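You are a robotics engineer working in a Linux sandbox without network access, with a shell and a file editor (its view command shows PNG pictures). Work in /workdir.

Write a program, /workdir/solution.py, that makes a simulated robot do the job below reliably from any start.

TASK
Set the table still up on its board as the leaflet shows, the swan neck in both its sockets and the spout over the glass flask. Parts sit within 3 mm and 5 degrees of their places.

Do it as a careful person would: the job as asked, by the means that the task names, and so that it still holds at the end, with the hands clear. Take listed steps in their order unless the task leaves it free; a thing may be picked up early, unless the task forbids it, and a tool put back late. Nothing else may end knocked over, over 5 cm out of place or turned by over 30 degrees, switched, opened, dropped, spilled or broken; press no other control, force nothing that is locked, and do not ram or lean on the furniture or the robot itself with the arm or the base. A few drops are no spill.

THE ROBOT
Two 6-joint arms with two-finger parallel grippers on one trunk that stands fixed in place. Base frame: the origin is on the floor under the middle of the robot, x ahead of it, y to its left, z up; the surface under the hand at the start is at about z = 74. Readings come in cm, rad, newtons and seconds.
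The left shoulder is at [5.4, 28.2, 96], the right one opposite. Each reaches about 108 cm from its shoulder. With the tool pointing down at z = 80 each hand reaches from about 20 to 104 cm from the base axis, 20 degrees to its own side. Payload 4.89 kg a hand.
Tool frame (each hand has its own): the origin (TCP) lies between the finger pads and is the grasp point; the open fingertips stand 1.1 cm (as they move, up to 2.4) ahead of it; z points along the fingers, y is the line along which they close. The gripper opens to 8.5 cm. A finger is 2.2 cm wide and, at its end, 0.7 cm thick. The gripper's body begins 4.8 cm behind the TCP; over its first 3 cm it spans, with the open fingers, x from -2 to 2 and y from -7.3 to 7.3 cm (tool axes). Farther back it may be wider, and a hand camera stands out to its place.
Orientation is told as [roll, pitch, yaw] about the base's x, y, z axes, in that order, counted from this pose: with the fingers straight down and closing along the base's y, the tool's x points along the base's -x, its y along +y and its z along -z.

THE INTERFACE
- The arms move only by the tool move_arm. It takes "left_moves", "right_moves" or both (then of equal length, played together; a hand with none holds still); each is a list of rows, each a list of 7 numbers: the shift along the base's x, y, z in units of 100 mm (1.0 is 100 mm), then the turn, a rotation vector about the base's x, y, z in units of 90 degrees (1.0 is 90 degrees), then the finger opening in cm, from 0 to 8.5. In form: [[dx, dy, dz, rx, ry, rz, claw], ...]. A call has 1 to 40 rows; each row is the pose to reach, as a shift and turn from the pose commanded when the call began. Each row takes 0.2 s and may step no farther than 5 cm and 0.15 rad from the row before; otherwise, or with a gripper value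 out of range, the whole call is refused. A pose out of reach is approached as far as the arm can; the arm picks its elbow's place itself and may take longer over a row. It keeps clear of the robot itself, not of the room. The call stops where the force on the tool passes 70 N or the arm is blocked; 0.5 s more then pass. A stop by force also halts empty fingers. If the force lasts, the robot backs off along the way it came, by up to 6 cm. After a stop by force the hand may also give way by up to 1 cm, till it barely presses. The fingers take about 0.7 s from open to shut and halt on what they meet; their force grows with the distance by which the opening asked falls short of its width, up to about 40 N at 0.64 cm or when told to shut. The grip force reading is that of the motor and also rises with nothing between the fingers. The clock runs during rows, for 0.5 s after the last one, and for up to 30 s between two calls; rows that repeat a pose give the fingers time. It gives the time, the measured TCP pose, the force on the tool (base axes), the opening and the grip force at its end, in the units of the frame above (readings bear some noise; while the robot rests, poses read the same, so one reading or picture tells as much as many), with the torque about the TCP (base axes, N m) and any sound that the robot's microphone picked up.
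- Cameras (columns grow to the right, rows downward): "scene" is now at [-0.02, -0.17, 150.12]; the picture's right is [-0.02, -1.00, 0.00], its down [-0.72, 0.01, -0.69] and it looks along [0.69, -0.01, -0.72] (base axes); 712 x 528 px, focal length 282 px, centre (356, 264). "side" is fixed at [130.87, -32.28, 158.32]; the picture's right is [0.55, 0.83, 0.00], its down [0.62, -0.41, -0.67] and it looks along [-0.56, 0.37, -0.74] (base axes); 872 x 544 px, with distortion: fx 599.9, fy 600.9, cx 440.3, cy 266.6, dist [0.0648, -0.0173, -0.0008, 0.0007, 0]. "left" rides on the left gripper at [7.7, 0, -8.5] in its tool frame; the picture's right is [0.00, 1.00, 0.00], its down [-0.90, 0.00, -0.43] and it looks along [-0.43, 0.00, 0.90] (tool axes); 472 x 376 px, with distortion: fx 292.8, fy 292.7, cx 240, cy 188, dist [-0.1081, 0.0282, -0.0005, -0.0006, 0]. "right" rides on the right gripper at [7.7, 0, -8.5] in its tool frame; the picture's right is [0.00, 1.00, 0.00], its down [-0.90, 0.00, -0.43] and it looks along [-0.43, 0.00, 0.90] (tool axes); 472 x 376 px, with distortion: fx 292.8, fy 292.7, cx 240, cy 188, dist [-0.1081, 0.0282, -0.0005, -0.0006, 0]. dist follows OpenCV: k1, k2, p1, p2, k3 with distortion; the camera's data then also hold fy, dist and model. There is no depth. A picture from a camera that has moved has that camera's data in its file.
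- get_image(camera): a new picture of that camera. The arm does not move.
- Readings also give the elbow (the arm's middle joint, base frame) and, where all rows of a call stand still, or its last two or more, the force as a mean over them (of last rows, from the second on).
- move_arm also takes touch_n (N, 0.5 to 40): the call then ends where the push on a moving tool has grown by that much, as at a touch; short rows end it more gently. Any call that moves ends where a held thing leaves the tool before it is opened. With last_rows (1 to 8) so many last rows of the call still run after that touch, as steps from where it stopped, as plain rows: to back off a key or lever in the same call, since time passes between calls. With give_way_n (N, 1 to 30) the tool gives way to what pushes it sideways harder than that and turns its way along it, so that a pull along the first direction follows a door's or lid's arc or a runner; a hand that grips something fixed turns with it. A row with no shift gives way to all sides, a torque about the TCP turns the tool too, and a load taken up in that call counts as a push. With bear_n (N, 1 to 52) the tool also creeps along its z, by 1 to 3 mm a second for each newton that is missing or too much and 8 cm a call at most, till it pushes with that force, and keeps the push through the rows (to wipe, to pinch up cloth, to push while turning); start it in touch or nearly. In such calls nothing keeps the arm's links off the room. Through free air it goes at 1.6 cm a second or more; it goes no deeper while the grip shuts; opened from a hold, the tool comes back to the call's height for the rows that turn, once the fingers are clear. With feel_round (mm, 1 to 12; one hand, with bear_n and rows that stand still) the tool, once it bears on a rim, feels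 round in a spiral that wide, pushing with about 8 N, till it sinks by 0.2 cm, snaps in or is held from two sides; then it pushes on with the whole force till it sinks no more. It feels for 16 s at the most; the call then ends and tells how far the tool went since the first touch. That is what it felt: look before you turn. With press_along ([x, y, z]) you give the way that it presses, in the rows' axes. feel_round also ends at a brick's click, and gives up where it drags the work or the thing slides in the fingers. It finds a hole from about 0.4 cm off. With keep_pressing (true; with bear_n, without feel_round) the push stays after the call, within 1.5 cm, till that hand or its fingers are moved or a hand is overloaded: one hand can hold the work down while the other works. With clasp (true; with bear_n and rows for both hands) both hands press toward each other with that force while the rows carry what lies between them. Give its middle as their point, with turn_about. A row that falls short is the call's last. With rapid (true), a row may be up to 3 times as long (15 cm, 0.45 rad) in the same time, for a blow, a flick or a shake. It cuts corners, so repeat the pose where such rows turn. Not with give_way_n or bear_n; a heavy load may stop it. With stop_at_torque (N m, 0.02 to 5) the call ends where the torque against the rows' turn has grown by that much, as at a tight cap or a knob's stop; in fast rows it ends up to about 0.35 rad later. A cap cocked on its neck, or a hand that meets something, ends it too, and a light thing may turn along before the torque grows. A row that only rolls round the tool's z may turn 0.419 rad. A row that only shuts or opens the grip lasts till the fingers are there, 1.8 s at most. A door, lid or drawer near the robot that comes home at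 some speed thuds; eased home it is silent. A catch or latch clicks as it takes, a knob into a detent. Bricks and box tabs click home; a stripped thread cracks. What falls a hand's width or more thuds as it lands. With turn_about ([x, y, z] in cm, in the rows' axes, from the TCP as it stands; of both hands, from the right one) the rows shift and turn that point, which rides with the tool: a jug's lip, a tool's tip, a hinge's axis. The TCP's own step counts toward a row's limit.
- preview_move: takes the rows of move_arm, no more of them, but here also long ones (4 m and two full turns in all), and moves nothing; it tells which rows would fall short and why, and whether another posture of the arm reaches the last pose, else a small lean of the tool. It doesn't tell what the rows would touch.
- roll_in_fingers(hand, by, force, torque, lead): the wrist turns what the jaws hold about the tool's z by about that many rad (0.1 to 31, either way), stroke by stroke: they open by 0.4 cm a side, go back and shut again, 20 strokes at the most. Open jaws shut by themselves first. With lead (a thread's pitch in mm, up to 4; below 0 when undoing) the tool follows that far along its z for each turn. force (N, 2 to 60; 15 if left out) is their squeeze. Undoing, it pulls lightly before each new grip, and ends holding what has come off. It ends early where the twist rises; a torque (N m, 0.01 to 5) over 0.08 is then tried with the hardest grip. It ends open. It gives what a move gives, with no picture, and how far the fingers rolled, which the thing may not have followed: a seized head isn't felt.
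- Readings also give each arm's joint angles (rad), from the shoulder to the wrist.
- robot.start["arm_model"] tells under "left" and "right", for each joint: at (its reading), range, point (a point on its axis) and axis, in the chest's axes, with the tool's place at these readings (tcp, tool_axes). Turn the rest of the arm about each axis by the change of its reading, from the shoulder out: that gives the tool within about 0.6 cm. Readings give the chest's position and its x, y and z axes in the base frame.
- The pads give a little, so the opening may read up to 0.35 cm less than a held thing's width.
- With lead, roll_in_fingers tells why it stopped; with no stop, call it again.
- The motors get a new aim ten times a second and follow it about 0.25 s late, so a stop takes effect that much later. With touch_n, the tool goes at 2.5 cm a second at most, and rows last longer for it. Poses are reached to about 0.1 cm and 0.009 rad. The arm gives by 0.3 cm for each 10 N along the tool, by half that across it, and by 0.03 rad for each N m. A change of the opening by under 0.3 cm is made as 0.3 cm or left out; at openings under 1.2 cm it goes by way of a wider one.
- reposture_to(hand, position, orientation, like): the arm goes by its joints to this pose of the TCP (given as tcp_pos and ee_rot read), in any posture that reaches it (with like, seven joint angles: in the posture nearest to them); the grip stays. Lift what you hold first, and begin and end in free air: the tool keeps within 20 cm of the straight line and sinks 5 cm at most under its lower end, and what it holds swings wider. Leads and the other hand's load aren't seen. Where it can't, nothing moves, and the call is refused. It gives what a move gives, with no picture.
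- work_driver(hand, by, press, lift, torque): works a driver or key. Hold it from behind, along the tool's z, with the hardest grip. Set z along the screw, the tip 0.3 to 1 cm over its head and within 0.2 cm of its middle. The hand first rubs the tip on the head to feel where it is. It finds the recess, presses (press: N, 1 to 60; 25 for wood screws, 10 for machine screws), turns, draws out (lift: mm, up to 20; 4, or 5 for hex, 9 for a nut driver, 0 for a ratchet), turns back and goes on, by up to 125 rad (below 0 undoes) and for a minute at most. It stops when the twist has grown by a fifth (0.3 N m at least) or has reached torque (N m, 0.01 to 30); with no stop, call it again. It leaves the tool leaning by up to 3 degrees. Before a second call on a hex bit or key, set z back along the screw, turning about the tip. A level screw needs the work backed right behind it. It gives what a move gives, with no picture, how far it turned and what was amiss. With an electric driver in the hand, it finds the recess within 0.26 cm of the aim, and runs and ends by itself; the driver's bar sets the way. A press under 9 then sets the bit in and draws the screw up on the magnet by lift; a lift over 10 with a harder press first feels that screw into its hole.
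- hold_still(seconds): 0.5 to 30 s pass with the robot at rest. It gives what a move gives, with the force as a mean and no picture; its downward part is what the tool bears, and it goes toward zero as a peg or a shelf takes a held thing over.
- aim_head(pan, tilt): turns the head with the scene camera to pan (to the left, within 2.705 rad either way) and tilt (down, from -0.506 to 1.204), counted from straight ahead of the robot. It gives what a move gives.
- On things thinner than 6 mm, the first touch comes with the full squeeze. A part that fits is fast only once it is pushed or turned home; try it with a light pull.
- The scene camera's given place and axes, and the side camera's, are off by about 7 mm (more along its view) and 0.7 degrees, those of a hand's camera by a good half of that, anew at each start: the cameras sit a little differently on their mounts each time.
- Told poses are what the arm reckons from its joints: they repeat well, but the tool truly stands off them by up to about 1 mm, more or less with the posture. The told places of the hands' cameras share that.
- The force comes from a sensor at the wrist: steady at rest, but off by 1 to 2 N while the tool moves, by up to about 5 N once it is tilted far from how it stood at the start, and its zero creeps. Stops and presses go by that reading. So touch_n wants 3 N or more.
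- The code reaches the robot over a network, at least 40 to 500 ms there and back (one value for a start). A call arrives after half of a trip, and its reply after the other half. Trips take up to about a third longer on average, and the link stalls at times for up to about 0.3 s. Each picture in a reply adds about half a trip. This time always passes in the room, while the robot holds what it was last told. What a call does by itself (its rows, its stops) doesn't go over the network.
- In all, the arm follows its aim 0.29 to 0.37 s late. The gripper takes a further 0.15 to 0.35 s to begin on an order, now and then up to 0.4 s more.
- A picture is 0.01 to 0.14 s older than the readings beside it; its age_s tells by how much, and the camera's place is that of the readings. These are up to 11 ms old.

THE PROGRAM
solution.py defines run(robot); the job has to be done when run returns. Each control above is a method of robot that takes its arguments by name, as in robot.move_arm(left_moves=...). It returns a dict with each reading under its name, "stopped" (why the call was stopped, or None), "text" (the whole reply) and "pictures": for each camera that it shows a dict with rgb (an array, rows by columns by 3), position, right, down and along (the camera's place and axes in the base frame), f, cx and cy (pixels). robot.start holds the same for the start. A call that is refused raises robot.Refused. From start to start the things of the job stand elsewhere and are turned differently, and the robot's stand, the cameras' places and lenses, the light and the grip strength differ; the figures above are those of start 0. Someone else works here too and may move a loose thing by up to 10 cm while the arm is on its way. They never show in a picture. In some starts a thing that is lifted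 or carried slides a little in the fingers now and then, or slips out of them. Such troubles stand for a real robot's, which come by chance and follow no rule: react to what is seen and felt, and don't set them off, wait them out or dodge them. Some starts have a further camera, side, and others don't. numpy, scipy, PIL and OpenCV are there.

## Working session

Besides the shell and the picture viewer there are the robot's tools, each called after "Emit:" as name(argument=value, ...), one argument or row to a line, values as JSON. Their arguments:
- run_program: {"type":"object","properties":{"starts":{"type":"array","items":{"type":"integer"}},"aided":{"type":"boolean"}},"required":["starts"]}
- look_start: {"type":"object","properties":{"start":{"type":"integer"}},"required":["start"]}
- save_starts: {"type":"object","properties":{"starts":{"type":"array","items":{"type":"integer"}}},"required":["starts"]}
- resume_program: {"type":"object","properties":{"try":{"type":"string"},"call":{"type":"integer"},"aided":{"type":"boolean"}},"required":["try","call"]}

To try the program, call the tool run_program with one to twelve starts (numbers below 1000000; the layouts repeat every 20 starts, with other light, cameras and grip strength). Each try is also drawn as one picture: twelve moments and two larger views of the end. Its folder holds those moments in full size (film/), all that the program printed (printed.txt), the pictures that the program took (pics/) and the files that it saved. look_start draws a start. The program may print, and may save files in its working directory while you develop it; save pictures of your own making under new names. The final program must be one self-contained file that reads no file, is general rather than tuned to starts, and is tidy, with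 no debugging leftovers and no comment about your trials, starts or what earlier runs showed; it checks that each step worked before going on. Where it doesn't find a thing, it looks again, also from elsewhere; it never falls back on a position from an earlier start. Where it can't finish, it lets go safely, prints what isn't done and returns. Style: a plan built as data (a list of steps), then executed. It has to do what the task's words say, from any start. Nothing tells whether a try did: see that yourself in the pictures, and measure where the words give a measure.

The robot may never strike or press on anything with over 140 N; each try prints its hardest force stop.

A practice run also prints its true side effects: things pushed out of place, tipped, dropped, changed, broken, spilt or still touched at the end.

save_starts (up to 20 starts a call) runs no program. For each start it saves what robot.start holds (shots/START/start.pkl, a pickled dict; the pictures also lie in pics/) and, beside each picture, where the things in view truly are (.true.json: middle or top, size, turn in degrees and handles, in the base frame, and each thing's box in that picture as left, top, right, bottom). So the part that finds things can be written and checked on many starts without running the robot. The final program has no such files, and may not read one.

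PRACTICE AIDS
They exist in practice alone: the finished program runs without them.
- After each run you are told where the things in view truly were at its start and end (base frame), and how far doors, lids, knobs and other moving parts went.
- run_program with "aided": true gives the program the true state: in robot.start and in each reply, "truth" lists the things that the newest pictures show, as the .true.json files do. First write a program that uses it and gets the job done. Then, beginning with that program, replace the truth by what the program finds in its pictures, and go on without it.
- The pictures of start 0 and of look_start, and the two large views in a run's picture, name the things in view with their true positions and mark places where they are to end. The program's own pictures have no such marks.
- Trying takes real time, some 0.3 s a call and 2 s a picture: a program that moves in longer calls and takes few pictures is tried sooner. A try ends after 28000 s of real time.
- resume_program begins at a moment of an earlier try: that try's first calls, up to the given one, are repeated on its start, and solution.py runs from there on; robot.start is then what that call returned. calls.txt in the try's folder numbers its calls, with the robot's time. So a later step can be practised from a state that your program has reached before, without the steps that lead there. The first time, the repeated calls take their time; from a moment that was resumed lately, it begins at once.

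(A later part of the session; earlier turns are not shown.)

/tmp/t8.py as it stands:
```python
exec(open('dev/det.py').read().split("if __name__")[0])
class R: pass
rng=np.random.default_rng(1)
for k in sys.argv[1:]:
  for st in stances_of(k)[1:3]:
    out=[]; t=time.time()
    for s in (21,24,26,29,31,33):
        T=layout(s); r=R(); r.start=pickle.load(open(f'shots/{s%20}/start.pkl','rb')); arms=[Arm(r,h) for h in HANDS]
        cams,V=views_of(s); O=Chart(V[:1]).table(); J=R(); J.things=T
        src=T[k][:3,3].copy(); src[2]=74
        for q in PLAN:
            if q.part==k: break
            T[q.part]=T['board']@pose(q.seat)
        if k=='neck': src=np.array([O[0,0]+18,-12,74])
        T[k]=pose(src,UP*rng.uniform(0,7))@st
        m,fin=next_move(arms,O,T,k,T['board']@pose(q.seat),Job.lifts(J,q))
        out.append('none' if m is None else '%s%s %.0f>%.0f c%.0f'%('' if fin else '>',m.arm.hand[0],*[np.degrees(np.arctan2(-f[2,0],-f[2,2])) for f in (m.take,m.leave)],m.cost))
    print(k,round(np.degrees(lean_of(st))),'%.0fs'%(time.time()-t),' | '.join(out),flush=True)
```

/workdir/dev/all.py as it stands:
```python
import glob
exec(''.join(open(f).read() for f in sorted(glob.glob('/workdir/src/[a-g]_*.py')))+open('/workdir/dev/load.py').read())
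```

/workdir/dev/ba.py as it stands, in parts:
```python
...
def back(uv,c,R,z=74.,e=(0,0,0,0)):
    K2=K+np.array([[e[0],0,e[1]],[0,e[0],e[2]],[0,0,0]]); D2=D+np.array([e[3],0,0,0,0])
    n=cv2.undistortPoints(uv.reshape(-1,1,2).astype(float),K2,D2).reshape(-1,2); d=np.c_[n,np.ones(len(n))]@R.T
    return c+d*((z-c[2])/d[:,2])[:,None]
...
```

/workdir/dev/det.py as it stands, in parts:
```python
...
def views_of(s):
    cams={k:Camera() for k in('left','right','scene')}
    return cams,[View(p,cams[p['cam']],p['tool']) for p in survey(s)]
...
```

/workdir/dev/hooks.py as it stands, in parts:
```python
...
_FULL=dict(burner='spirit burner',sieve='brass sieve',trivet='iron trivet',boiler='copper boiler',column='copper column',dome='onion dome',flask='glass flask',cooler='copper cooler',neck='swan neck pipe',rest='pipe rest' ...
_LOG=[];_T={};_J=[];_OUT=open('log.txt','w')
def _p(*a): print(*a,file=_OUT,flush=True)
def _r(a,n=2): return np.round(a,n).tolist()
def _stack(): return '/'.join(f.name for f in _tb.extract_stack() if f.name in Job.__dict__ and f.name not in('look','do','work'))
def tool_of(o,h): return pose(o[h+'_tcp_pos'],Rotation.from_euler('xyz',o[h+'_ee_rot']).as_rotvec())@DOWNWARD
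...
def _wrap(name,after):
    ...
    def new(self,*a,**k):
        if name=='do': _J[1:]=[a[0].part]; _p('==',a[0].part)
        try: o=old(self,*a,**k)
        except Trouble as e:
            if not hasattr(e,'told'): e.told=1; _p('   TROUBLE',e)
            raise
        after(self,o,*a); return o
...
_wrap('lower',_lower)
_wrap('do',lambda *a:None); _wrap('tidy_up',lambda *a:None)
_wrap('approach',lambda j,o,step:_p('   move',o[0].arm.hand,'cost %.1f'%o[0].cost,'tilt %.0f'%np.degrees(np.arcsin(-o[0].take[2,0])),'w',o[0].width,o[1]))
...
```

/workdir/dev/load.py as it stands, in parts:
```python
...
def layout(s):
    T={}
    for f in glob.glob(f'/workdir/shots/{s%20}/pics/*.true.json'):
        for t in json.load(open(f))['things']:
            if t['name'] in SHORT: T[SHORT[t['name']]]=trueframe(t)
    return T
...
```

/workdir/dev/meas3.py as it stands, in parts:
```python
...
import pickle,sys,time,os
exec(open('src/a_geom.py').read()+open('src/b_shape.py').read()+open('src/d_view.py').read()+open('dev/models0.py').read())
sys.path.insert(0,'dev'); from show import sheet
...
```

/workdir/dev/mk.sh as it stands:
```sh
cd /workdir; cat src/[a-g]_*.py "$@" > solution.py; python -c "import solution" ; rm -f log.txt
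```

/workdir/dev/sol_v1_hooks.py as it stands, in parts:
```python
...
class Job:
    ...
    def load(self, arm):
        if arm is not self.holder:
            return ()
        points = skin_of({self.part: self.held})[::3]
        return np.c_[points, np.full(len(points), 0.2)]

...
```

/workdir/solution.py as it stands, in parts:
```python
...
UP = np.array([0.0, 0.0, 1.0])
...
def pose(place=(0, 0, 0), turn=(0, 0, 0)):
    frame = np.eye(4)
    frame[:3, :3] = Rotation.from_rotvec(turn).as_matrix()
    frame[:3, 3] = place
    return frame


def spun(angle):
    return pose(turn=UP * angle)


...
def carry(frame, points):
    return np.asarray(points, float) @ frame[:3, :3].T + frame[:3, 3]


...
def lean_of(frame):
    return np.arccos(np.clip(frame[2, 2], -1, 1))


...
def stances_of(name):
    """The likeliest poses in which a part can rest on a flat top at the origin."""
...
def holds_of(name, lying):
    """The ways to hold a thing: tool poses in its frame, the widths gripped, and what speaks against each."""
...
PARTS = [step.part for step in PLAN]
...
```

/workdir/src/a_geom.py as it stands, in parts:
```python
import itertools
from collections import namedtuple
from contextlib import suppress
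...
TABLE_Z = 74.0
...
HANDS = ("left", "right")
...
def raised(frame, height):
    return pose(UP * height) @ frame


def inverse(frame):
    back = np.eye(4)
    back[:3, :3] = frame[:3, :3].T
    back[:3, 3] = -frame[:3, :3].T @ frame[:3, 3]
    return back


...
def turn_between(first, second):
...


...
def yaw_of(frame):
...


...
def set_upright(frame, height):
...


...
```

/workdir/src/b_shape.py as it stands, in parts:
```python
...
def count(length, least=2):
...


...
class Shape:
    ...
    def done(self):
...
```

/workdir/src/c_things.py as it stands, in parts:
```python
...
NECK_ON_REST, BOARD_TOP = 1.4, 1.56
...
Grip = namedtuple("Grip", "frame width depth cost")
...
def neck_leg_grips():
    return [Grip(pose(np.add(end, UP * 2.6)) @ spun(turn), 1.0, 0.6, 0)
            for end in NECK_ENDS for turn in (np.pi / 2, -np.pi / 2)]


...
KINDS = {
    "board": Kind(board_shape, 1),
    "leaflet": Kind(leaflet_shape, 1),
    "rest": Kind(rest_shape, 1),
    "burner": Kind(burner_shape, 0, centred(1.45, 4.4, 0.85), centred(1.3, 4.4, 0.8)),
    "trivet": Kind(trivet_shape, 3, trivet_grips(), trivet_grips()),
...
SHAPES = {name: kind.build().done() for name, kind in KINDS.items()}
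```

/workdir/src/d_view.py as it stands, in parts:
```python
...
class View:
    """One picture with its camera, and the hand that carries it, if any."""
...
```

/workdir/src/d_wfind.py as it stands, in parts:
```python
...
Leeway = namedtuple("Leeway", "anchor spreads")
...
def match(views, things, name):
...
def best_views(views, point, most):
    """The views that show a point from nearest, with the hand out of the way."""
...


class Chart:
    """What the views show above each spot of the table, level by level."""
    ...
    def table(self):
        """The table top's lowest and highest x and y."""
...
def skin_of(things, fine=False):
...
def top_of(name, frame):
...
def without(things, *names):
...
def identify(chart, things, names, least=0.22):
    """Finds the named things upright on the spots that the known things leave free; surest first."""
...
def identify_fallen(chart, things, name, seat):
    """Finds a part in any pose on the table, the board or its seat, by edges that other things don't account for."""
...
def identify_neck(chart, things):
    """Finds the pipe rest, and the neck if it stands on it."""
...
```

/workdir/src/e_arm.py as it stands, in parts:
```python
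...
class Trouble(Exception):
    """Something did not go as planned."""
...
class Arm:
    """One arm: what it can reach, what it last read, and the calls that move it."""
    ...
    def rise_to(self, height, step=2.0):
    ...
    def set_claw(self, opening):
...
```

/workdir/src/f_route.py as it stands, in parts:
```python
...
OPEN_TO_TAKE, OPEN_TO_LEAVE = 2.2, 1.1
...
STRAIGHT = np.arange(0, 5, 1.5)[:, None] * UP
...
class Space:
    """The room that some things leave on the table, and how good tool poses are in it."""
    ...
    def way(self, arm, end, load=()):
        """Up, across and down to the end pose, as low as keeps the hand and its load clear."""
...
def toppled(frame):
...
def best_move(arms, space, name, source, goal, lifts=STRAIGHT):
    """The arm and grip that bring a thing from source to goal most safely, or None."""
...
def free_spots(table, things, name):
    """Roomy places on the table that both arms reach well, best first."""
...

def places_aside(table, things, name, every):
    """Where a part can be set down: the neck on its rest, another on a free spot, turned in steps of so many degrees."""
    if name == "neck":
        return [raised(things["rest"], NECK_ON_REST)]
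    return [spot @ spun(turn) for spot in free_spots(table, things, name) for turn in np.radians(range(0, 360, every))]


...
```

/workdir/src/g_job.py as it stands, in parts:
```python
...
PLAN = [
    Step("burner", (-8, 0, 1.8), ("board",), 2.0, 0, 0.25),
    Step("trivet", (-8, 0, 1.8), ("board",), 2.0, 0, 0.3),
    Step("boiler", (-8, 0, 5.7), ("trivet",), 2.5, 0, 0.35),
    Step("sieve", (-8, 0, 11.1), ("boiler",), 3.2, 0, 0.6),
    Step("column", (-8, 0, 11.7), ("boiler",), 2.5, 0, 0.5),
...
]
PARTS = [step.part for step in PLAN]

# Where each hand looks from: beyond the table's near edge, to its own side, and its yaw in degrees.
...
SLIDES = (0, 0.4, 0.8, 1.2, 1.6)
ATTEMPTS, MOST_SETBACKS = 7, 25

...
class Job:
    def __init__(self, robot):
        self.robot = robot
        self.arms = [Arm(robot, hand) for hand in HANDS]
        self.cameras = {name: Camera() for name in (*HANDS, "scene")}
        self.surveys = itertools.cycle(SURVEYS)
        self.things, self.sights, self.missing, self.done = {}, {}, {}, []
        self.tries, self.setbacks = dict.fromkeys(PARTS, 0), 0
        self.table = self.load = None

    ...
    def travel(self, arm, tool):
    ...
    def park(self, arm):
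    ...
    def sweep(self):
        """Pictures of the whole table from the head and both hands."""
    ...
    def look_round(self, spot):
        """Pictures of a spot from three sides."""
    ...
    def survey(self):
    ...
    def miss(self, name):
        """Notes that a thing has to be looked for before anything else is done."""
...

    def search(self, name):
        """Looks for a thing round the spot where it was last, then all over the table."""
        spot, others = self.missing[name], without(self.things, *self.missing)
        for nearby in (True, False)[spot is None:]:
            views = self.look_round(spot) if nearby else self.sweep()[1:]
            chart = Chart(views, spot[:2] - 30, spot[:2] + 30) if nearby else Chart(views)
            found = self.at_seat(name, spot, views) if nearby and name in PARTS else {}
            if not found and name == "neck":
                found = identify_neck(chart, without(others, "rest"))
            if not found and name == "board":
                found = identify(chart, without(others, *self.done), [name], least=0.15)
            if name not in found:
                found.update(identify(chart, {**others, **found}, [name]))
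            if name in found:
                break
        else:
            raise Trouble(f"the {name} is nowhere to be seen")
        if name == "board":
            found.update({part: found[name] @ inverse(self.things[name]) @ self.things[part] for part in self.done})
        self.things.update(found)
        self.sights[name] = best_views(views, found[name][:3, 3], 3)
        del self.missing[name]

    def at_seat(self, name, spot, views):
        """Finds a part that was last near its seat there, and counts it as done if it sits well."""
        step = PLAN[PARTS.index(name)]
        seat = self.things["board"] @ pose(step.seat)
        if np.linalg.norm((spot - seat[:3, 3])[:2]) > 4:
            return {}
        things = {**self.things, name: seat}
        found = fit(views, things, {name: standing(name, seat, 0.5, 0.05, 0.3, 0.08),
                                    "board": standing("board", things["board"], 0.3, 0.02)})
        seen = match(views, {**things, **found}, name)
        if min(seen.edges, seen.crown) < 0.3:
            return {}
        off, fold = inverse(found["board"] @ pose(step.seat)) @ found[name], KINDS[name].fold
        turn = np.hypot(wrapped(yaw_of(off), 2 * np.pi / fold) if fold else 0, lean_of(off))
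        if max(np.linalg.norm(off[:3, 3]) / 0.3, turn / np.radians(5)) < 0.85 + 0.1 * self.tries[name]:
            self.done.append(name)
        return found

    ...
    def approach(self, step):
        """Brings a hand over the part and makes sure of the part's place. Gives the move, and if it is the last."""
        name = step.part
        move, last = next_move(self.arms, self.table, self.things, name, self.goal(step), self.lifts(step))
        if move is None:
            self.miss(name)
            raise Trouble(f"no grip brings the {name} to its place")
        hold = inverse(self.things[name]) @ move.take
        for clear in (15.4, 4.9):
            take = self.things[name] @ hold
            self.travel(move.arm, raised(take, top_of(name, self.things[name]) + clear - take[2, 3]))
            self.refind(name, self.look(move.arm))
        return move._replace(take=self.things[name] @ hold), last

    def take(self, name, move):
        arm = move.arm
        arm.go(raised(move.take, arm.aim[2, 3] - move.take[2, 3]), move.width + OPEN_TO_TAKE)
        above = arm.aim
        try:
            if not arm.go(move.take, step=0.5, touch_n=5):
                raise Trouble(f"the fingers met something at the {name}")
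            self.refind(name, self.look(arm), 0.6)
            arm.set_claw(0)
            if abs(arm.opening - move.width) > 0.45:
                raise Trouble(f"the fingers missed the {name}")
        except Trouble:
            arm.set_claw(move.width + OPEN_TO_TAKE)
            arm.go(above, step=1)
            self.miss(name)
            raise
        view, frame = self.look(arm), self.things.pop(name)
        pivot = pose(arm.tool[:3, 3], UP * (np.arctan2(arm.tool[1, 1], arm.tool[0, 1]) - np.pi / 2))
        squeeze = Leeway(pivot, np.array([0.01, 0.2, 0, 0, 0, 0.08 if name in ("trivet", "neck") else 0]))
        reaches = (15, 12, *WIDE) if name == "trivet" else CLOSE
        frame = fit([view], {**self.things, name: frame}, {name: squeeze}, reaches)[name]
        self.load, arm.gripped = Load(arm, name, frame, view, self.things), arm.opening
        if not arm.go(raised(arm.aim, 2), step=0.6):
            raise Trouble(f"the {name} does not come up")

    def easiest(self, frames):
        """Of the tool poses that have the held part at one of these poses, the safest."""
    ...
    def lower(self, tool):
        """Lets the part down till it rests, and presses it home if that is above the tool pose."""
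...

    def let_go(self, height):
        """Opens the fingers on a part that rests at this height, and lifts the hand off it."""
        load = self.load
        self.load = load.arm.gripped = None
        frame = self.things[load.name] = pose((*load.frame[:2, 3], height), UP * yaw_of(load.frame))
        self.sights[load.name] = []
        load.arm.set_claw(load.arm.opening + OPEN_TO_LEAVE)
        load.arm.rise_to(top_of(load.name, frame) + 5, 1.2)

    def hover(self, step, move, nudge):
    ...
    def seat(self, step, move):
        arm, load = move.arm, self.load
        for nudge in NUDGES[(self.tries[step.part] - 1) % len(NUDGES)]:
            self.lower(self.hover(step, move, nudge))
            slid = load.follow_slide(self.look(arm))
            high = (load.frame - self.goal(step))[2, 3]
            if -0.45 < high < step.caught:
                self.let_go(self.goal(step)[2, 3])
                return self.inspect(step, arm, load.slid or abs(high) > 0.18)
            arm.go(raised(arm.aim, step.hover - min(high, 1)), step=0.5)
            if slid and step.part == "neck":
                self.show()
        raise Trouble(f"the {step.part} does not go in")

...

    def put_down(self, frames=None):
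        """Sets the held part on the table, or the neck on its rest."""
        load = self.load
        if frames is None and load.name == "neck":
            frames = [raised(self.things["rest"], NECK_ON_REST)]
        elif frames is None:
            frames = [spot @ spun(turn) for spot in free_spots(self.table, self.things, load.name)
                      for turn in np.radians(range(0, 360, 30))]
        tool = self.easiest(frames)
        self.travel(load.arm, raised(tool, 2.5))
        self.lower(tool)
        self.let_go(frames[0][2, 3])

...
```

```bash
cd /workdir && python - <<'E'
import re
p='src/c_things.py'; s=open(p).read()
s=s.replace("""    return [Grip(pose(np.add(end, UP * 2.6)) @ spun(turn), 1.0, 0.6, 0)
            for end in NECK_ENDS for turn in (np.pi / 2, -np.pi / 2)]""","""    return [Grip(pose(np.add(end, UP * 2.8)) @ spun(turn), 1.0, depth, 0.6 - depth)
            for end in NECK_ENDS for turn in (np.pi / 2, -np.pi / 2) for depth in (0.5, 0.1, -0.2)]""")
open(p,'w').write(s)
E
sh dev/mk.sh; timeout 550 python /tmp/t8.py neck; python - <<'E'
import sys; sys.path.insert(0,'/workdir')
from solution import *
for k in PARTS:
    print(k,[ (round(np.degrees(lean_of(s))), round(float(carry(s,SHAPES[k].points[SHAPES[k].fine].mean(0))[2]),2)) for s in stances_of(k)])
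st=stances_of('neck')[1]
print([carry(st,np.add(e,UP*2.8)).round(2) for e in NECK_ENDS])
h=holds_of('neck',True); print(len(h[0]))
E
cat dev/det.py | head -30; cat dev/ov.py
```

```text
neck 96 1s l -46>50 c7 | none | none | none | none | none
neck 96 2s >r -36>60 c7 | >r -46>50 c7 | r -46>50 c6 | none | none | r -46>50 c6
burner [(0, 1.22), (90, 2.14)]
trivet [(0, 3.67), (55, 4.12), (79, 4.86), (81, 4.86), (90, 4.9)]
boiler [(0, 2.85), (118, 4.47), (65, 4.97)]
sieve [(0, 0.63), (122, 1.92), (77, 2.45)]
column [(0, 2.48), (90, 2.87)]
dome [(0, 2.42), (129, 2.76), (63, 3.25), (91, 3.39)]
flask [(0, 1.91), (90, 1.89)]
cooler [(0, 3.73), (90, 2.7), (90, 2.71), (90, 2.84), (90, 2.88)]
neck [(0, 5.72), (96, 0.64), (96, 0.66)]
[array([-6.77, -2.05,  0.71]), array([6.03, 3.16, 0.74])]
54
exec(open('dev/all.py').read())
def views_of(s):
    cams={k:Camera() for k in('left','right','scene')}
    return cams,[View(p,cams[p['cam']],p['tool']) for p in survey(s)]
def err(k,f,T):
    if k not in T: return np.nan,np.nan
    fold=KINDS[k].fold
    return gap_xy(f,T[k]), 0 if not fold else np.degrees(wrapped(yaw_of(f)-yaw_of(T[k]),2*np.pi/fold))
if __name__=='__main__':
  for s in map(int,sys.argv[1:]):
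    t=time.time(); cams,V=views_of(s); T=layout(s); C=Chart(V)
    print('start',s)
    for k in KINDS:
        G=C.guesses(k)
        print('  ',k.ljust(8),' | '.join('%.2f %.1f %.0f'%(v,*err(k,f,T)) for v,f in G))
    print(time.time()-t)
    sheet([cv2.resize((255*C.level(l)[::-1,::-1,k].clip(0,1)).astype(np.uint8),None,fx=1.6,fy=1.6)[...,None].repeat(3,2) for l,k in((0,0),(1,1),(3,1),(3,2),(1,3),(1,4),(1,5),(8,5))],4,'dev/a.png')
# overlay helper: python dev/ov.py RUN idx [idx..]  (draws true poses in green, believed in red)
exec(open('/workdir/dev/all.py').read())
def shots(run): return pickle.load(open(glob.glob(f'/workdir/runs/{run}*')[0]+'/shots.pkl','rb'))
def view_of(p):
    c=Camera(); c.mount=p['mount']; c.paint=p['paint']; c.certainty=p['certainty']
    return View(p,c,p['tool'],p['w'])
def truth_of(p): return {SHORT[t['name']]:trueframe(t) for t in p['truth'] or [] if t['name'] in SHORT}
def believed(p):
    T=dict(p['things'])
    if p['held'] is not None: T[p['part']]=p['tool']@p['held']
    return T
def draw(v,sets,z=2,box=None,gam=.7):
    im=(255*(v.rgb[...,::-1]/255.)**gam).astype(np.uint8); im=cv2.resize(im,None,fx=z,fy=z,interpolation=cv2.INTER_CUBIC)
    for T,col in sets:
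        for k in T:
            e=v.edges(k,T,1.5)
            if e is None: continue
            for q in v.project(e[0]): cv2.circle(im,tuple(np.round(((q+.5)*z-.5)*8).astype(int)),6,col,-1,cv2.LINE_AA,3)
    if box is not None: im=im[int(box[1]*z):int(box[3]*z),int(box[0]*z):int(box[2]*z)]
    return im[::-1,::-1] if v.tool is not None else im
if __name__=='__main__' and len(sys.argv)>2 and sys.argv[0].endswith('ov.py'):
    S=shots(sys.argv[1]); ims=[]
    for i in sys.argv[2:]:
        p=S[int(i.rstrip('tn'))]; v=view_of(p)
        ims.append(draw(v,[] if i.endswith('n') else [(truth_of(p),(0,255,0))] if i.endswith('t') else [(believed(p),(0,0,255))],1.7))
    sheet(ims,2,'/workdir/dev/a.png')
```

```bash
cd /workdir && cat > /tmp/t9.py <<'E'
exec(open('dev/det.py').read().split("if __name__")[0])
class R: pass
k='neck'
for s in range(20,40):
    try: T=layout(s); cams,V=views_of(s)
    except Exception as e: continue
    r=R(); r.start=pickle.load(open(f'shots/{s%20}/start.pkl','rb')); arms=[Arm(r,h) for h in HANDS]
    O=Chart(V[:1]).table(); J=R(); J.things=T
    for q in PLAN:
        if q.part==k: break
        T[q.part]=T['board']@pose(q.seat)
    sp=Space(without(T,k),O); out=[]
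    spot=free_spots(O,T,k)
    for st in stances_of(k)[1:3]:
      for goal,lifts in ((T['board']@pose(q.seat),Job.lifts(J,q)),(raised(T['rest'],NECK_ON_REST),STRAIGHT)):
        ms=[best_move(arms,sp,k,spot[0]@spun(a)@st,goal,lifts) for a in np.radians(range(0,360,45))] if spot else []
        out.append(''.join('-' if m is None else 'x' for m in ms))
    print(s,len(spot),out,flush=True)
E
timeout 570 python /tmp/t9.py
```

```text
20 3 ['----x-xx', '--------', '-xx---xx', 'xxxxxxxx']
21 3 ['xxxxxxxx', '--------', '--------', 'xxxxxxxx']
23 3 ['xx------', '--------', 'x-xx-xx-', 'xxxxxxxx']
24 3 ['----x-x-', '--------', '-x--xx-x', 'xxx-xxxx']
25 3 ['---xx-xx', '-xx-x-xx', '-xx-xx--', 'xxxxxxxx']
26 3 ['--------', '---xx-xx', 'xxxxxxxx', 'xxxxxxxx']
27 3 ['------x-', '--------', '--------', 'xxxxxxx-']
28 3 ['xxxxx-x-', 'xxx-xxxx', 'x------x', 'xxxxxxxx']
29 3 ['-xxxx-xx', '--------', 'x------x', 'xxxxxxxx']
30 3 ['--------', 'x---x-xx', 'xxxxxxxx', 'xxxxxxxx']
31 3 ['--------', 'xxx-xxxx', 'xxxxxxxx', 'xxxxxxxx']
32 3 ['--------', '--------', 'xxxxxxxx', '--xxxxx-']
33 3 ['--------', '--------', 'xxxxxxxx', 'xxx-xxxx']
34 3 ['------x-', '--------', 'xxxxxxxx', 'xxxxxxxx']
35 3 ['------x-', '--------', '--x---xx', '-xxxxxx-']
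36 3 ['xxxxxxxx', '--------', '--------', 'xxxxxxxx']
37 3 ['-xxxx-xx', '--------', '--x-x---', 'xxxxxxxx']
38 3 ['--------', 'xxxxxxxx', 'xxxxxxxx', 'xxxxxxxx']
39 3 ['--xxx-xx', '-xx-x-xx', '-xx-xxx-', 'xxx-xxxx']
```

```bash
cd /workdir && python - <<'E'
p='src/f_route.py'; s=open(p).read()
i=s.index("def places_aside")
s=s[:i]+'''def places_aside(table, things, name):
    """Where a part can be stood: the neck on its rest, another on a free spot."""
    if name == "neck":
        return [raised(things["rest"], NECK_ON_REST)] if "rest" in things else []
    turns = np.radians(range(0, 360, 60) if KINDS[name].fold else [0])
    return [spot @ spun(turn) for spot in free_spots(table, things, name) for turn in turns]


def next_move(arms, table, things, name, goal, lifts, may_roll=True):
    """The move to the goal, or the first on a safer way there with a new grip; and whether it is the last."""
    source, space = things[name], Space(without(things, name), table)
    direct = None if toppled(source) and name != "neck" else best_move(arms, space, name, source, goal, lifts)
    options = [(direct.cost, direct, True)] if direct else []
    for aside in places_aside(table, things, name) if direct is None or direct.cost > 6 else ():
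        first = best_move(arms, space, name, source, aside)
        if second := first and best_move(arms, space, name, aside, goal, lifts):
            options.append((first.cost + second.cost + 2, first, False))
    if options:
        return min(options, key=lambda option: option[0])[1:]
    if may_roll and toppled(source):
        spots, turns = free_spots(table, things, name)[:1], np.radians(range(0, 360, 45))
        for stance, spot, turn in itertools.product(stances_of(name)[1:], spots, turns):
            first = best_move(arms, space, name, source, spot @ spun(turn) @ stance)
            if first and next_move(arms, table, {**things, name: first.goal}, name, goal, lifts, False)[0]:
                return first, False
    return None, False
'''
open(p,'w').write(s)
E
sh dev/mk.sh;  (timeout 570 python /tmp/t8.py sieve dome > /tmp/o1.txt 2>&1 & timeout 570 python /tmp/t8.py neck cooler trivet > /tmp/o2.txt 2>&1; wait); cat /tmp/o1.txt /tmp/o2.txt
```

```text
sieve 122 105s none | none | none | none | none | none
sieve 77 56s >l -47>30 c1 | >l 47>-30 c2 | >r 47>-30 c2 | >r -27>40 c3 | >l -47>30 c1 | >r 47>-30 c2
dome 129 93s >r -54>-54 c8 | >l -79>50 c9 | >r -54>12 c8 | >r 39>45 c20 | >r -69>-69 c6 | >l -56>12 c8
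dome 63 16s >r -48>15 c1 | >l -33>30 c2 | >l -48>15 c1 | >r -33>30 c2 | >l 48>-15 c1 | >r -48>15 c1
neck 96 5s l -46>50 c7 | none | >r -46>-46 c7 | none | >l -36>-36 c8 | none
neck 96 5s >r -36>60 c7 | >r -46>50 c7 | r -46>50 c6 | none | >l 6>6 c15 | r -46>50 c6
cooler 90 36s >r -40>50 c5 | >r 40>-50 c5 | >r -40>50 c5 | >l 50>-40 c3 | >r -50>40 c4 | >r -0>-0 c16
cooler 90 19s >l 50>-40 c3 | >l -60>30 c3 | >r -40>50 c5 | >l 50>-40 c4 | >l -50>40 c4 | >r 15>-75 c16
```

```bash
cd /workdir && python - <<'E'
p='src/g_job.py'; s=open(p).read()
def rep(a,b):
    global s
    assert s.count(a)==1,(s.count(a),a)
    s=s.replace(a,b)
i=s.index("    def search(self, name):"); j=s.index("    def at_seat(")
s=s[:i]+'''    def search(self, name):
        """Looks for a thing round the spot where it was last, then all over the table."""
        spot, found, views = self.missing[name], {}, []
        if spot is not None:
            views = self.look_round(spot)
            found = self.at_seat(name, spot, views) or self.locate(name, views, spot[:2] - 30, spot[:2] + 30)
        if name not in found:
            views = self.sweep()[1:]
            found = self.locate(name, views)
        if name not in found:
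            raise Trouble(f"the {name} is nowhere to be seen")
        if name == "board":
            found.update({part: found[name] @ inverse(self.things[name]) @ self.things[part] for part in self.done})
        self.things.update(found)
        self.sights[name] = best_views(views, found[name][:3, 3], 3)
        del self.missing[name]

    def locate(self, name, views, *bounds):
        """Finds a thing standing clear of the others, or else a part as it has fallen."""
        chart, others = Chart(views, *bounds), without(self.things, *self.missing)
        if name == "board":
            return identify(chart, without(others, *self.done), [name], least=0.15)
        found = identify_neck(chart, without(others, "rest")) if name == "neck" else identify(chart, others, [name], 0.45)
        if name not in found:
            seat = others["board"] @ pose(STEPS[name].seat)
            found.update(identify_fallen(Chart(views, *bounds, on_wood=True), {**others, **found}, name, seat))
        return found

'''+s[j:]
rep('''        step = PLAN[PARTS.index(name)]
        seat = self.things["board"] @ pose(step.seat)
        if np.linalg.norm((spot - seat[:3, 3])[:2]) > 4:
            return {}
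''','''        if name not in STEPS:
            return {}
        step = STEPS[name]
        seat = self.things["board"] @ pose(step.seat)
        if np.linalg.norm((spot - seat[:3, 3])[:2]) > 4:
            return {}
''')
rep('''PARTS = [step.part for step in PLAN]
''','''STEPS = {step.part: step for step in PLAN}
PARTS = list(STEPS)
''')
rep("ATTEMPTS, MOST_SETBACKS = 7, 25","MOST_TRIES, MOST_REPEATS = 8, 4")
rep("self.tries, self.setbacks = dict.fromkeys(PARTS, 0), 0","self.tries, self.troubles = Counter(), Counter()")
rep("for clear in (15.4, 4.9):","for clear in (4.9,) if toppled(self.things[name]) else (15.4, 4.9):")
rep('''        squeeze = Leeway(pivot, np.array([0.01, 0.2, 0, 0, 0, 0.08 if name in ("trivet", "neck") else 0]))
''','''        turns = name in ("trivet", "neck") or toppled(frame)
        squeeze = Leeway(pivot, np.array([0.01, 0.2, 0, 0, 0, 0.08 * turns]))
''')
rep('''    def let_go(self, height):
        """Opens the fingers on a part that rests at this height, and lifts the hand off it."""
        load = self.load
        self.load = load.arm.gripped = None
        frame = self.things[load.name] = pose((*load.frame[:2, 3], height), UP * yaw_of(load.frame))
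        self.sights[load.name] = []
        load.arm.set_claw(load.arm.opening + OPEN_TO_LEAVE)
        load.arm.rise_to(top_of(load.name, frame) + 5, 1.2)
''','''    def let_go(self, frame):
        """Opens the fingers on a part that rests at this pose, and lifts the hand off it."""
        arm, name = self.load.arm, self.load.name
        opening, self.load, arm.gripped = arm.gripped + OPEN_TO_LEAVE, None, None
        self.things[name], self.sights[name] = frame, []
        arm.set_claw(opening)
        arm.rise_to(top_of(name, frame) + 5, 1.2)
''')
rep("self.let_go(self.goal(step)[2, 3])","self.let_go(set_upright(load.frame, self.goal(step)[2, 3]))")
i=s.index("    def put_down(")
s=s[:i]+'''    def put_down(self, frames):
        """Sets the held part down at the safest of these poses, to be looked at anew."""
        load = self.load
        if not frames:
            raise Trouble(f"there is no room for the {load.name}")
        tool = self.easiest(frames)
        self.travel(load.arm, raised(tool, 2.5))
        self.lower(tool)
        self.let_go(load.frame)
        self.miss(load.name)

    def unload(self):
        """Empties the hand after a step has gone wrong."""
        load = self.load
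        if load.arm.lost_hold:
            self.let_go(load.frame)
            self.missing[load.name] = self.things.pop(load.name)[:3, 3] * [1, 1, 0] + UP * TABLE_Z
        else:
            self.put_down(places_aside(self.table, self.things, load.name))

    # ------------------------------------------------------------ the whole job

    def do(self, step):
        move, last = self.approach(step)
        self.take(step.part, move)
        if last:
            self.seat(step, move)
        else:
            self.put_down([move.goal])

    def review(self):
        """Looks the finished still over; a part that doesn't show at its seat is to be looked for."""
        views = self.look_round(self.things["board"][:3, 3])
        for name in PARTS:
            seen = match(views, self.things, name)
            if seen.points > 150 and seen.edges < 0.2:
                self.miss(name)

    def advance(self):
        """Does what is due next. Tells whether there is more to do."""
        step = next((step for step in PLAN if step.part not in self.done), None)
        if self.load:
            self.unload()
        elif self.missing:
            self.search("board" if "board" in self.missing else next(iter(self.missing)))
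        elif step is None:
            self.review()
            return bool(self.missing)
        elif self.tries[step.part] < MOST_TRIES:
            self.tries[step.part] += 1
            self.do(step)
        else:
            return False
        return True

    def work(self):
        """Goes through the plan, and on after troubles unless the same one keeps coming back."""
        self.survey()
        while max(self.troubles.values(), default=0) < MOST_REPEATS:
            try:
                if not self.advance():
                    return
            except (Trouble, self.robot.Refused) as trouble:
                print(f"Setback: {trouble}.")
                self.troubles[len(self.done), str(trouble)] += 1

    def wind_up(self):
        """Empties the hands, takes them out of the way and tells what is not done."""
        with suppress(Trouble, self.robot.Refused):
            if self.load:
                self.unload()
        if load := self.load:
            load.arm.gripped, drop = load.arm.opening, skin_of({load.name: load.frame})[:, 2].min() - TABLE_Z
            with suppress(Trouble):
                self.lower(raised(load.arm.aim, -drop))
            self.let_go(load.frame)
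        for arm in self.arms:
            self.park(arm)
        undone = [name for name in PARTS if name not in self.done]
        print(f"Not in place: {', '.join(undone)}." if undone else "The still is set up.")


def run(robot):
    job = Job(robot)
    try:
        job.work()
    except Exception as error:
        print(f"Stopped by {error!r}.")
    job.wind_up()
'''
open(p,'w').write(s)
p='src/a_geom.py'; s=open(p).read()
rep("from collections import namedtuple","from collections import Counter, namedtuple")
open(p,'w').write(s)
p='dev/hooks.py'; s=open(p).read()
rep("not in('look','do','work')","not in('look','do','work','advance')")
rep("_wrap('tidy_up',lambda *a:None)","_wrap('unload',lambda *a:None)\n_wrap('review',lambda j,o:_p('   NOTE review',[(k[:3],)+tuple(_r(np.array(match([View(p,j.cameras[p['cam']],p['tool'],p['w']) for p in _LOG[-3:]],j.things,k)[1::4]))) for k in PARTS]))")
rep("        except Trouble as e:\n            if not hasattr(e,'told'): e.told=1; _p('   TROUBLE',e)\n","        except Exception as e:\n            if not hasattr(e,'told'): e.told=1; _p('   TROUBLE',e if isinstance(e,Trouble) else _tb.format_exc())\n")
rep("_wrap('do',lambda *a:None);","_wrap('do',lambda *a:None); _wrap('work',lambda *a:None);")
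open(p,'w').write(s)
E
cat > dev/drop.py <<'E'

import random as _rnd
_DROPS=['sieve','column','dome','flask','cooler','neck']; _fo=Arm.follow; _RANGE=(.05,.5)
def _follow(self,way,claw=None,**o):
    j=_J[0]
    if j.load and j.load.arm is self and j.load.name in _DROPS and _stack().endswith('hover/travel') and len(way)>8:
        name=j.load.name; _DROPS.remove(name); k=min(int(len(way)*_rnd.uniform(*_RANGE)),len(way)-1,34); w=way[:k+5]+[way[-1]]*max(0,k+5-len(way))
        rows=[[*((t[:3,3]-self.aim[:3,3])/10).tolist(),*(turn_between(self.aim,t)/(np.pi/2)).tolist(),0. if i<k else float(min(self.opening+2.5,8.5))] for i,t in enumerate(w)]
        self.reading=self.robot.move_arm(**{self.hand+'_moves':rows}); self.aim=w[-1]; self.claw=rows[-1][-1]; self.reading=self.robot.hold_still(seconds=2)
        self.robot.get_image(camera='scene'); t=_T[_FULL[name]]
        print('DROP',name,'%d/%d h%.0f'%(k,len(way),(way[min(k+1,len(way)-1)]@j.load.held)[2,3]-74),'-> tilt',t['tilt'],'z',t['foot_top_z'][0],'board',_r(carry(inverse(j.things['board']),t['centre'])[:2],0),'call',self.robot.n)
        self.reading['stopped']='left the tool'
        raise Trouble('dropped')
    return _fo(self,way,claw,**o)
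Arm.follow=_follow
E
sh dev/mk.sh dev/hooks.py dev/drop.py
```

```text
(no output)
```

Emit:
run_program(
  starts=[21,24,26],
  aided=true,
)

```text
start 21: the program ran to its end; ended at 1306 s after 568 calls; force stops 0; side effects: none; picture: runs/021_start21/film.png
truly, at the start (base frame, cm): still board middle [71.9, 12.3, 79.1], turned 91.0 degrees; spirit burner middle [51.8, 11.8, 75.7], turned -150.0 degrees; iron trivet middle [70.2, 37.1, 76.2], turned -74.0 degrees; copper boiler middle [55.6, 41.8, 77.5], turned 168.0 degrees; brass sieve middle [52.9, 20.2, 75.7], turned -153.0 degrees; copper column middle [71.5, 48.8, 76.5], turned 101.0 degrees; onion dome middle [50.4, -8.9, 76.9], turned -21.0 degrees; copper cooler middle [60.4, -19.9, 78.5], turned -158.0 degrees; swan neck pipe middle [78.8, -14.3, 80.2], turned -98.0 degrees; glass flask middle [58.6, 0.4, 76.5], turned -131.0 degrees; pipe rest middle [78.8, -14.3, 77.7], turned -98.0 degrees; leaflet middle [95.5, 43.1, 87.3], turned -104.0 degrees
truly, at the end (base frame, cm): still board middle [71.9, 12.3, 79.1], turned 90.0 degrees; spirit burner middle [71.9, 4.3, 77.5], turned -165.0 degrees; iron trivet middle [72.0, 4.2, 78.0], turned -29.0 degrees; copper boiler middle [72.0, 4.2, 83.2], turned 134.0 degrees; brass sieve middle [72.1, 4.1, 86.8], turned -174.0 degrees; copper column middle [72.0, 4.2, 88.2], turned 147.0 degrees; onion dome middle [71.9, 4.2, 92.6], turned -13.0 degrees; copper cooler middle [48.8, 12.2, 78.5], turned 175.0 degrees; swan neck pipe middle [78.8, -14.3, 80.2], turned -98.0 degrees; glass flask middle [71.8, 23.3, 78.3], turned 162.0 degrees
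DROP sieve 13/28 h17 -> tilt 0 z 74.0 board [8.0, 20.0] call 112
Setback: dropped.
Setback: it slipped out of the fingers.
DROP column 8/35 h17 -> tilt 90 z 73.5 board [29.0, 0.0] call 203
Setback: dropped.
DROP dome 2/25 h7 -> tilt 0 z 74.0 board [-21.0, 22.0] call 286
Setback: dropped.
DROP flask 6/31 h13 -> tilt 0 z 74.0 board [-12.0, 14.0] call 336
Setback: dropped.
Setback: the cooler is not where it was.
Setback: the cooler is not where it was.
DROP cooler 11/47 h24 -> tilt 0 z 74.0 board [-31.0, 11.0] call 452
Setback: dropped.
Setback: the cooler does not go in.
Setback: the cooler is not where it was.
Setback: the cooler is not where it was.
Not in place: cooler, neck.
highs col0.51 coo0.52 coo0.40 coo0.52 | search sie, search sie, slid sie, search sie=done, search col, search col, search dom, search fla, slid fla, search fla=done, search coo, search coo, search coo, slid coo, slid coo, search coo, search coo
final bur 0.00, tri 0.14, boi 0.14, sie 0.28, col 0.14, dom 0.10, fla 0.10, coo 23.36 y85, nec 29.65 y172

start 24: the program ran to its end; ended at 588 s after 264 calls; force stops 0; side effects: alembic hat was dropped, not set down; alembic sieve was dropped, not set down; alembic column was dropped, not set down; picture: runs/021_start24/film.png
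truly, at the start (base frame, cm): still board middle [81.1, -3.3, 79.1], turned -167.0 degrees; spirit burner middle [58.9, 5.4, 75.7], turned -84.0 degrees; iron trivet middle [79.5, 26.2, 76.2], turned 1.0 degrees; copper boiler middle [60.5, 34.5, 77.5], turned -73.0 degrees; brass sieve middle [49.0, 18.1, 75.7], turned -178.0 degrees; copper column middle [74.9, 46.8, 76.5], turned -162.0 degrees; onion dome middle [58.2, 16.1, 76.9], turned 126.0 degrees; copper cooler middle [56.1, -21.2, 78.5], turned -144.0 degrees; swan neck pipe middle [81.4, -25.6, 80.2], turned -90.0 degrees; glass flask middle [59.5, -41.1, 76.5], turned 52.0 degrees; pipe rest middle [81.4, -25.6, 77.7], turned -90.0 degrees
truly, at the end (base frame, cm): still board middle [81.1, -3.3, 79.1], turned -167.0 degrees; spirit burner middle [88.9, -1.6, 77.5], turned -86.0 degrees; iron trivet middle [88.9, -1.5, 78.0], turned -47.0 degrees; copper boiler middle [89.0, -1.4, 83.2], turned -91.0 degrees; brass sieve middle [89.0, -1.4, 86.8], turned -107.0 degrees; copper column middle [89.0, -1.4, 88.2], turned 152.0 degrees; onion dome middle [61.4, 11.4, 76.9], turned 57.0 degrees; copper cooler middle [56.1, -21.2, 78.5], turned -144.0 degrees; swan neck pipe middle [81.4, -25.6, 80.2], turned -90.0 degrees; glass flask middle [59.5, -41.1, 76.5], turned 52.0 degrees
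DROP sieve 15/34 h17 -> tilt 0 z 74.0 board [19.0, -15.0] call 116
Setback: dropped.
DROP column 13/37 h18 -> tilt 0 z 74.0 board [-5.0, -47.0] call 168
Setback: dropped.
DROP dome 9/28 h19 -> tilt 128 z 71.5 board [19.0, -26.0] call 220
Setback: dropped.
Setback: there is no clear way.
Setback: the arm did not arrive.
Setback: the arm did not arrive.
Setback: the arm did not arrive.
Setback: the arm did not arrive.
Not in place: dome, flask, cooler, neck.
highs dom6.56 | search sie, search col, search dom
final bur 0.10, tri 0.01, boi 0.15, sie 0.15, col 0.15, dom 34.19, fla 37.01, coo 25.70 y23, nec 26.75 y77

start 26: the program ran to its end; ended at 966 s after 439 calls; force stops 0; side effects: alembic hat was dropped, not set down; alembic neck was dropped, not set down; alembic column was dropped, not set down; picture: runs/021_start26/film.png
truly, at the start (base frame, cm): still board middle [78.9, 8.7, 79.1], turned -89.0 degrees; spirit burner middle [77.3, 47.3, 75.7], turned 153.0 degrees; iron trivet middle [78.5, 37.0, 76.2], turned 3.0 degrees; copper boiler middle [56.0, 48.7, 77.5], turned -59.0 degrees; brass sieve middle [50.1, 8.7, 75.7], turned -75.0 degrees; copper column middle [68.7, 47.7, 76.5], turned 22.0 degrees; onion dome middle [60.6, 14.2, 76.9], turned -151.0 degrees; copper cooler middle [66.3, -11.3, 78.5], turned -84.0 degrees; swan neck pipe middle [77.6, -19.5, 80.2], turned -112.0 degrees; glass flask middle [56.2, -15.8, 76.5], turned -66.0 degrees; pipe rest middle [77.6, -19.5, 77.7], turned -112.0 degrees; leaflet middle [99.5, 38.8, 87.3], turned -94.0 degrees
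truly, at the end (base frame, cm): still board middle [78.9, 8.7, 79.1], turned -89.0 degrees; spirit burner middle [78.7, 16.7, 77.5], turned 123.0 degrees; iron trivet middle [78.8, 16.6, 78.0], turned -89.0 degrees; copper boiler middle [78.8, 16.7, 83.2], turned -103.0 degrees; brass sieve middle [78.8, 16.6, 86.8], turned -44.0 degrees; copper column middle [78.8, 16.7, 88.2], turned -3.0 degrees; onion dome middle [78.8, 16.6, 92.6], turned -159.0 degrees; copper cooler middle [79.0, 1.9, 86.3], turned -90.0 degrees; swan neck pipe middle [78.9, 10.1, 94.4], turned -89.0 degrees; glass flask middle [79.0, -2.4, 78.3], turned 18.0 degrees
DROP sieve 5/29 h12 -> tilt 0 z 74.0 board [-1.0, -29.0] call 112
Setback: dropped.
Setback: the sieve is not where it was.
DROP column 8/31 h17 -> tilt 0 z 74.0 board [-39.0, -9.0] call 178
Setback: dropped.
DROP dome 11/23 h20 -> tilt 0 z 74.0 board [-6.0, -18.0] call 228
Setback: dropped.
DROP flask 8/34 h14 -> tilt 0 z 74.0 board [24.0, -23.0] call 280
Setback: dropped.
DROP cooler 3/24 h9 -> tilt 0 z 74.0 board [21.0, -13.0] call 334
Setback: dropped.
DROP neck 8/26 h18 -> tilt 0 z 75.4 board [28.0, -2.0] call 386
Setback: dropped.
The still is set up.
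highs | search sie, search sie, search col, search dom, search fla, search coo, search nec
final bur 0.06, tri 0.11, boi 0.04, sie 0.11, col 0.04, dom 0.11, fla 0.14, coo 0.08, nec 0.10
```

```bash
cd /workdir && cat dev/dig.sh; awk '/^== cooler/{f=1} f' runs/021_start21/log.txt | grep -vE "park|swing" | cut -c1-210 | grep -E "==|NOTE|TROUBLE|refind|line_up|lower high|move [lr].* cost|look " | head -90
```

```text
# dig.sh RUN_startN part : digest of one part's log
awk -v p="$2" '/^==/{on=($2==p||p=="")} on' /workdir/runs/$1*/log.txt | grep -E "${3:-==|refind [0-9]|line_up [a-z]+ err|lower high|move (left|right)|TEXT|TROUBLE|NOTE}" | cut -c1-${4:-190}
== cooler
388   look 116 approach TRUE [60.4, -19.9, 78.5] y-158 t0 z74.0
   refind 0 cooler err [0.04, 0.06, -0.0] 0.4 [0.7, 0.8, 0.77, 0.96, 383.0]
390   look 117 approach TRUE [60.4, -19.9, 78.5] y-158 t0 z74.0
   refind 0 cooler err [0.06, 0.07, 0.01] 1.0 [0.47, 0.47, 0.78, 0.79, 496.0]
   move left cost 0.3 tilt -0 w 5.7 True
393   look 118 take TRUE [60.4, -19.9, 78.5] y-158 t0 z74.0
   TROUBLE the cooler is not where it was
402   look 119 search/look_round TRUE [60.4, -19.9, 78.5] y-158 t0 z74.0
406   look 120 search/look_round TRUE [60.4, -19.9, 78.5] y-158 t0 z74.0
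410   look 121 search/look_round TRUE [60.4, -19.9, 78.5] y-158 t0 z74.0
   NOTE search cooler err [-0.01, 0.06, 0.0] 1.1 lean 0 False
== cooler
414   look 122 approach TRUE [60.4, -19.9, 78.5] y-158 t0 z74.0
   refind 0 cooler err [0.01, 0.07, 0.01] 1.2 [0.7, 0.78, 0.78, 0.95, 374.0]
416   look 123 approach TRUE [60.4, -19.9, 78.5] y-158 t0 z74.0
   refind 0 cooler err [0.04, 0.08, 0.02] 1.2 [0.45, 0.43, 0.76, 0.82, 492.0]
   move left cost 0.3 tilt -0 w 5.7 True
419   look 124 take TRUE [60.4, -19.9, 78.5] y-158 t0 z74.0
   TROUBLE the cooler is not where it was
428   look 125 search/look_round TRUE [60.4, -19.9, 78.5] y-158 t0 z74.0
432   look 126 search/look_round TRUE [60.4, -19.9, 78.5] y-158 t0 z74.0
436   look 127 search/look_round TRUE [60.4, -19.9, 78.5] y-158 t0 z74.0
   NOTE search cooler err [0.0, 0.06, 0.0] 0.7 lean 0 False
== cooler
440   look 128 approach TRUE [60.4, -19.9, 78.5] y-158 t0 z74.0
   refind 0 cooler err [0.02, 0.07, 0.01] 0.9 [0.71, 0.81, 0.76, 0.95, 370.0]
442   look 129 approach TRUE [60.4, -19.9, 78.5] y-158 t0 z74.0
   refind 0 cooler err [0.04, 0.07, 0.02] 1.0 [0.44, 0.41, 0.78, 0.81, 494.0]
   move left cost 0.3 tilt -0 w 5.7 True
445   look 130 take TRUE [60.4, -19.9, 78.5] y-158 t0 z74.0
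   refind 0 cooler err [0.04, 0.07, 0.03] 1.0 [0.37, 0.26, 0.74, 0.8, 451.0]
448   look 131 take TRUE [60.4, -19.9, 78.5] y-158 t0 z74.0
452   look 132 seat/hover/travel TRUE [61.6, -19.2, 78.5] y-147 t0 z74.0
   TROUBLE dropped
460   look 133 search/look_round TRUE [61.6, -19.2, 78.5] y-147 t0 z74.0
464   look 134 search/look_round TRUE [61.6, -19.2, 78.5] y-147 t0 z74.0
468   look 135 search/look_round TRUE [61.6, -19.2, 78.5] y-147 t0 z74.0
   NOTE search cooler err [-0.03, 0.06, -0.0] 0.5 lean 0 False
== cooler
472   look 136 approach TRUE [61.6, -19.2, 78.5] y-147 t0 z74.0
   refind 0 cooler err [0.01, 0.07, 0.0] 0.5 [0.66, 0.72, 0.8, 0.92, 384.0]
474   look 137 approach TRUE [61.6, -19.2, 78.5] y-147 t0 z74.0
   refind 0 cooler err [0.02, 0.07, 0.01] 0.4 [0.43, 0.39, 0.76, 0.85, 487.0]
   move left cost 0.3 tilt -0 w 5.7 True
477   look 138 take TRUE [61.6, -19.2, 78.5] y-147 t0 z74.0
   refind 0 cooler err [0.02, 0.07, 0.02] 0.6 [0.35, 0.24, 0.79, 0.84, 447.0]
480   look 139 take TRUE [61.6, -19.2, 78.5] y-147 t0 z74.0
484   look 140 seat/hover/line_up TRUE [71.9, 19.0, 88.4] y86 t1 z83.9 inhand [1.8, 0.1, 2.2]
   NOTE slid [0.04, -0.01, 0.26] [0.3, -1.0, -0.2]
   line_up cooler err [0.01, -0.01, 0.25] 4.8 board err [-0.03, -0.05, 0.09] -0.5
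486   look 141 seat/hover/line_up TRUE [71.9, 18.9, 88.7] y86 t0 z84.2 inhand [1.7, 0.1, 2.1]
   line_up cooler err [0.06, 0.09, 0.2] 4.3 board err [-0.02, -0.03, 0.09] -0.5
   lower high 0.52 xy [-0.01, -0.01] turn [0.007, 0.012, 0.01]
492   look 142 seat TRUE [71.8, 18.9, 86.8] y86 t4 z82.0 inhand [1.7, 0.0, 2.1]
494   look 143 seat/hover/line_up TRUE [71.8, 19.0, 88.7] y86 t4 z83.9 inhand [1.8, 0.1, 2.0]
   line_up cooler err [-0.02, 0.03, 0.39] 4.9 board err [-0.01, -0.03, 0.09] 0.5
496   look 144 seat/hover/line_up TRUE [71.9, 18.7, 88.7] y86 t4 z83.9 inhand [1.8, 0.1, 2.0]
   line_up cooler err [0.02, 0.01, 0.36] 4.5 board err [0.01, -0.03, 0.09] 0.5
   lower high 0.40 xy [-0.04, -0.02] turn [-0.0, 0.001, 0.003]
502   look 145 seat TRUE [71.9, 18.6, 86.8] y86 t7 z81.8 inhand [1.8, 0.1, 1.9]
504   look 146 seat/hover/line_up TRUE [71.9, 18.6, 88.8] y86 t7 z83.8 inhand [1.8, 0.1, 1.9]
   line_up cooler err [0.0, 0.06, 0.48] 4.5 board err [0.0, -0.04, 0.09] 0.5
506   look 147 seat/hover/line_up TRUE [71.9, 19.2, 88.9] y86 t7 z83.8 inhand [1.8, 0.1, 1.9]
   line_up cooler err [0.05, 0.07, 0.55] 4.5 board err [0.0, -0.03, 0.09] 0.5
   lower high 0.52 xy [0.0, -0.09] turn [0.005, 0.001, 0.001]
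512   look 148 seat TRUE [72.0, 19.2, 87.0] y86 t7 z81.9 inhand [1.8, 0.2, 1.9]
   NOTE slid [0.35, -0.02, 0.15] [0.1, 2.7, 1.8]
   TROUBLE the cooler does not go in
   lower high 0.15 xy [-0.06, 0.06] turn [0.001, -0.006, 0.001]
525   look 149 search/look_round TRUE [48.8, 12.2, 78.5] y175 t0 z74.0
529   look 150 search/look_round TRUE [48.8, 12.2, 78.5] y175 t0 z74.0
533   look 151 search/look_round TRUE [48.8, 12.2, 78.5] y175 t0 z74.0
   NOTE search cooler err [-0.03, 0.02, 0.0] 1.2 lean 0 False
== cooler
535   look 152 approach TRUE [48.8, 12.2, 78.5] y175 t0 z74.0
   refind 0 cooler err [-0.0, 0.03, 0.01] 1.5 [0.72, 0.81, 0.77, 0.93, 370.0]
537   look 153 approach TRUE [48.8, 12.2, 78.5] y175 t0 z74.0
   refind 0 cooler err [0.01, 0.03, 0.02] 1.3 [0.39, 0.36, 0.79, 0.78, 489.0]
   move left cost 0.2 tilt -0 w 5.7 True
540   look 154 take TRUE [48.8, 12.2, 78.5] y175 t0 z74.0
   TROUBLE the cooler is not where it was
547   look 155 search/look_round TRUE [48.8, 12.2, 78.5] y175 t0 z74.0
551   look 156 search/look_round TRUE [48.8, 12.2, 78.5] y175 t0 z74.0
555   look 157 search/look_round TRUE [48.8, 12.2, 78.5] y175 t0 z74.0
   NOTE search cooler err [-0.03, 0.0, 0.0] 1.4 lean 0 False
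== cooler
557   look 158 approach TRUE [48.8, 12.2, 78.5] y175 t0 z74.0
   refind 0 cooler err [-0.0, 0.03, 0.01] 1.7 [0.73, 0.81, 0.8, 0.91, 374.0]
559   look 159 approach TRUE [48.8, 12.2, 78.5] y175 t0 z74.0
```

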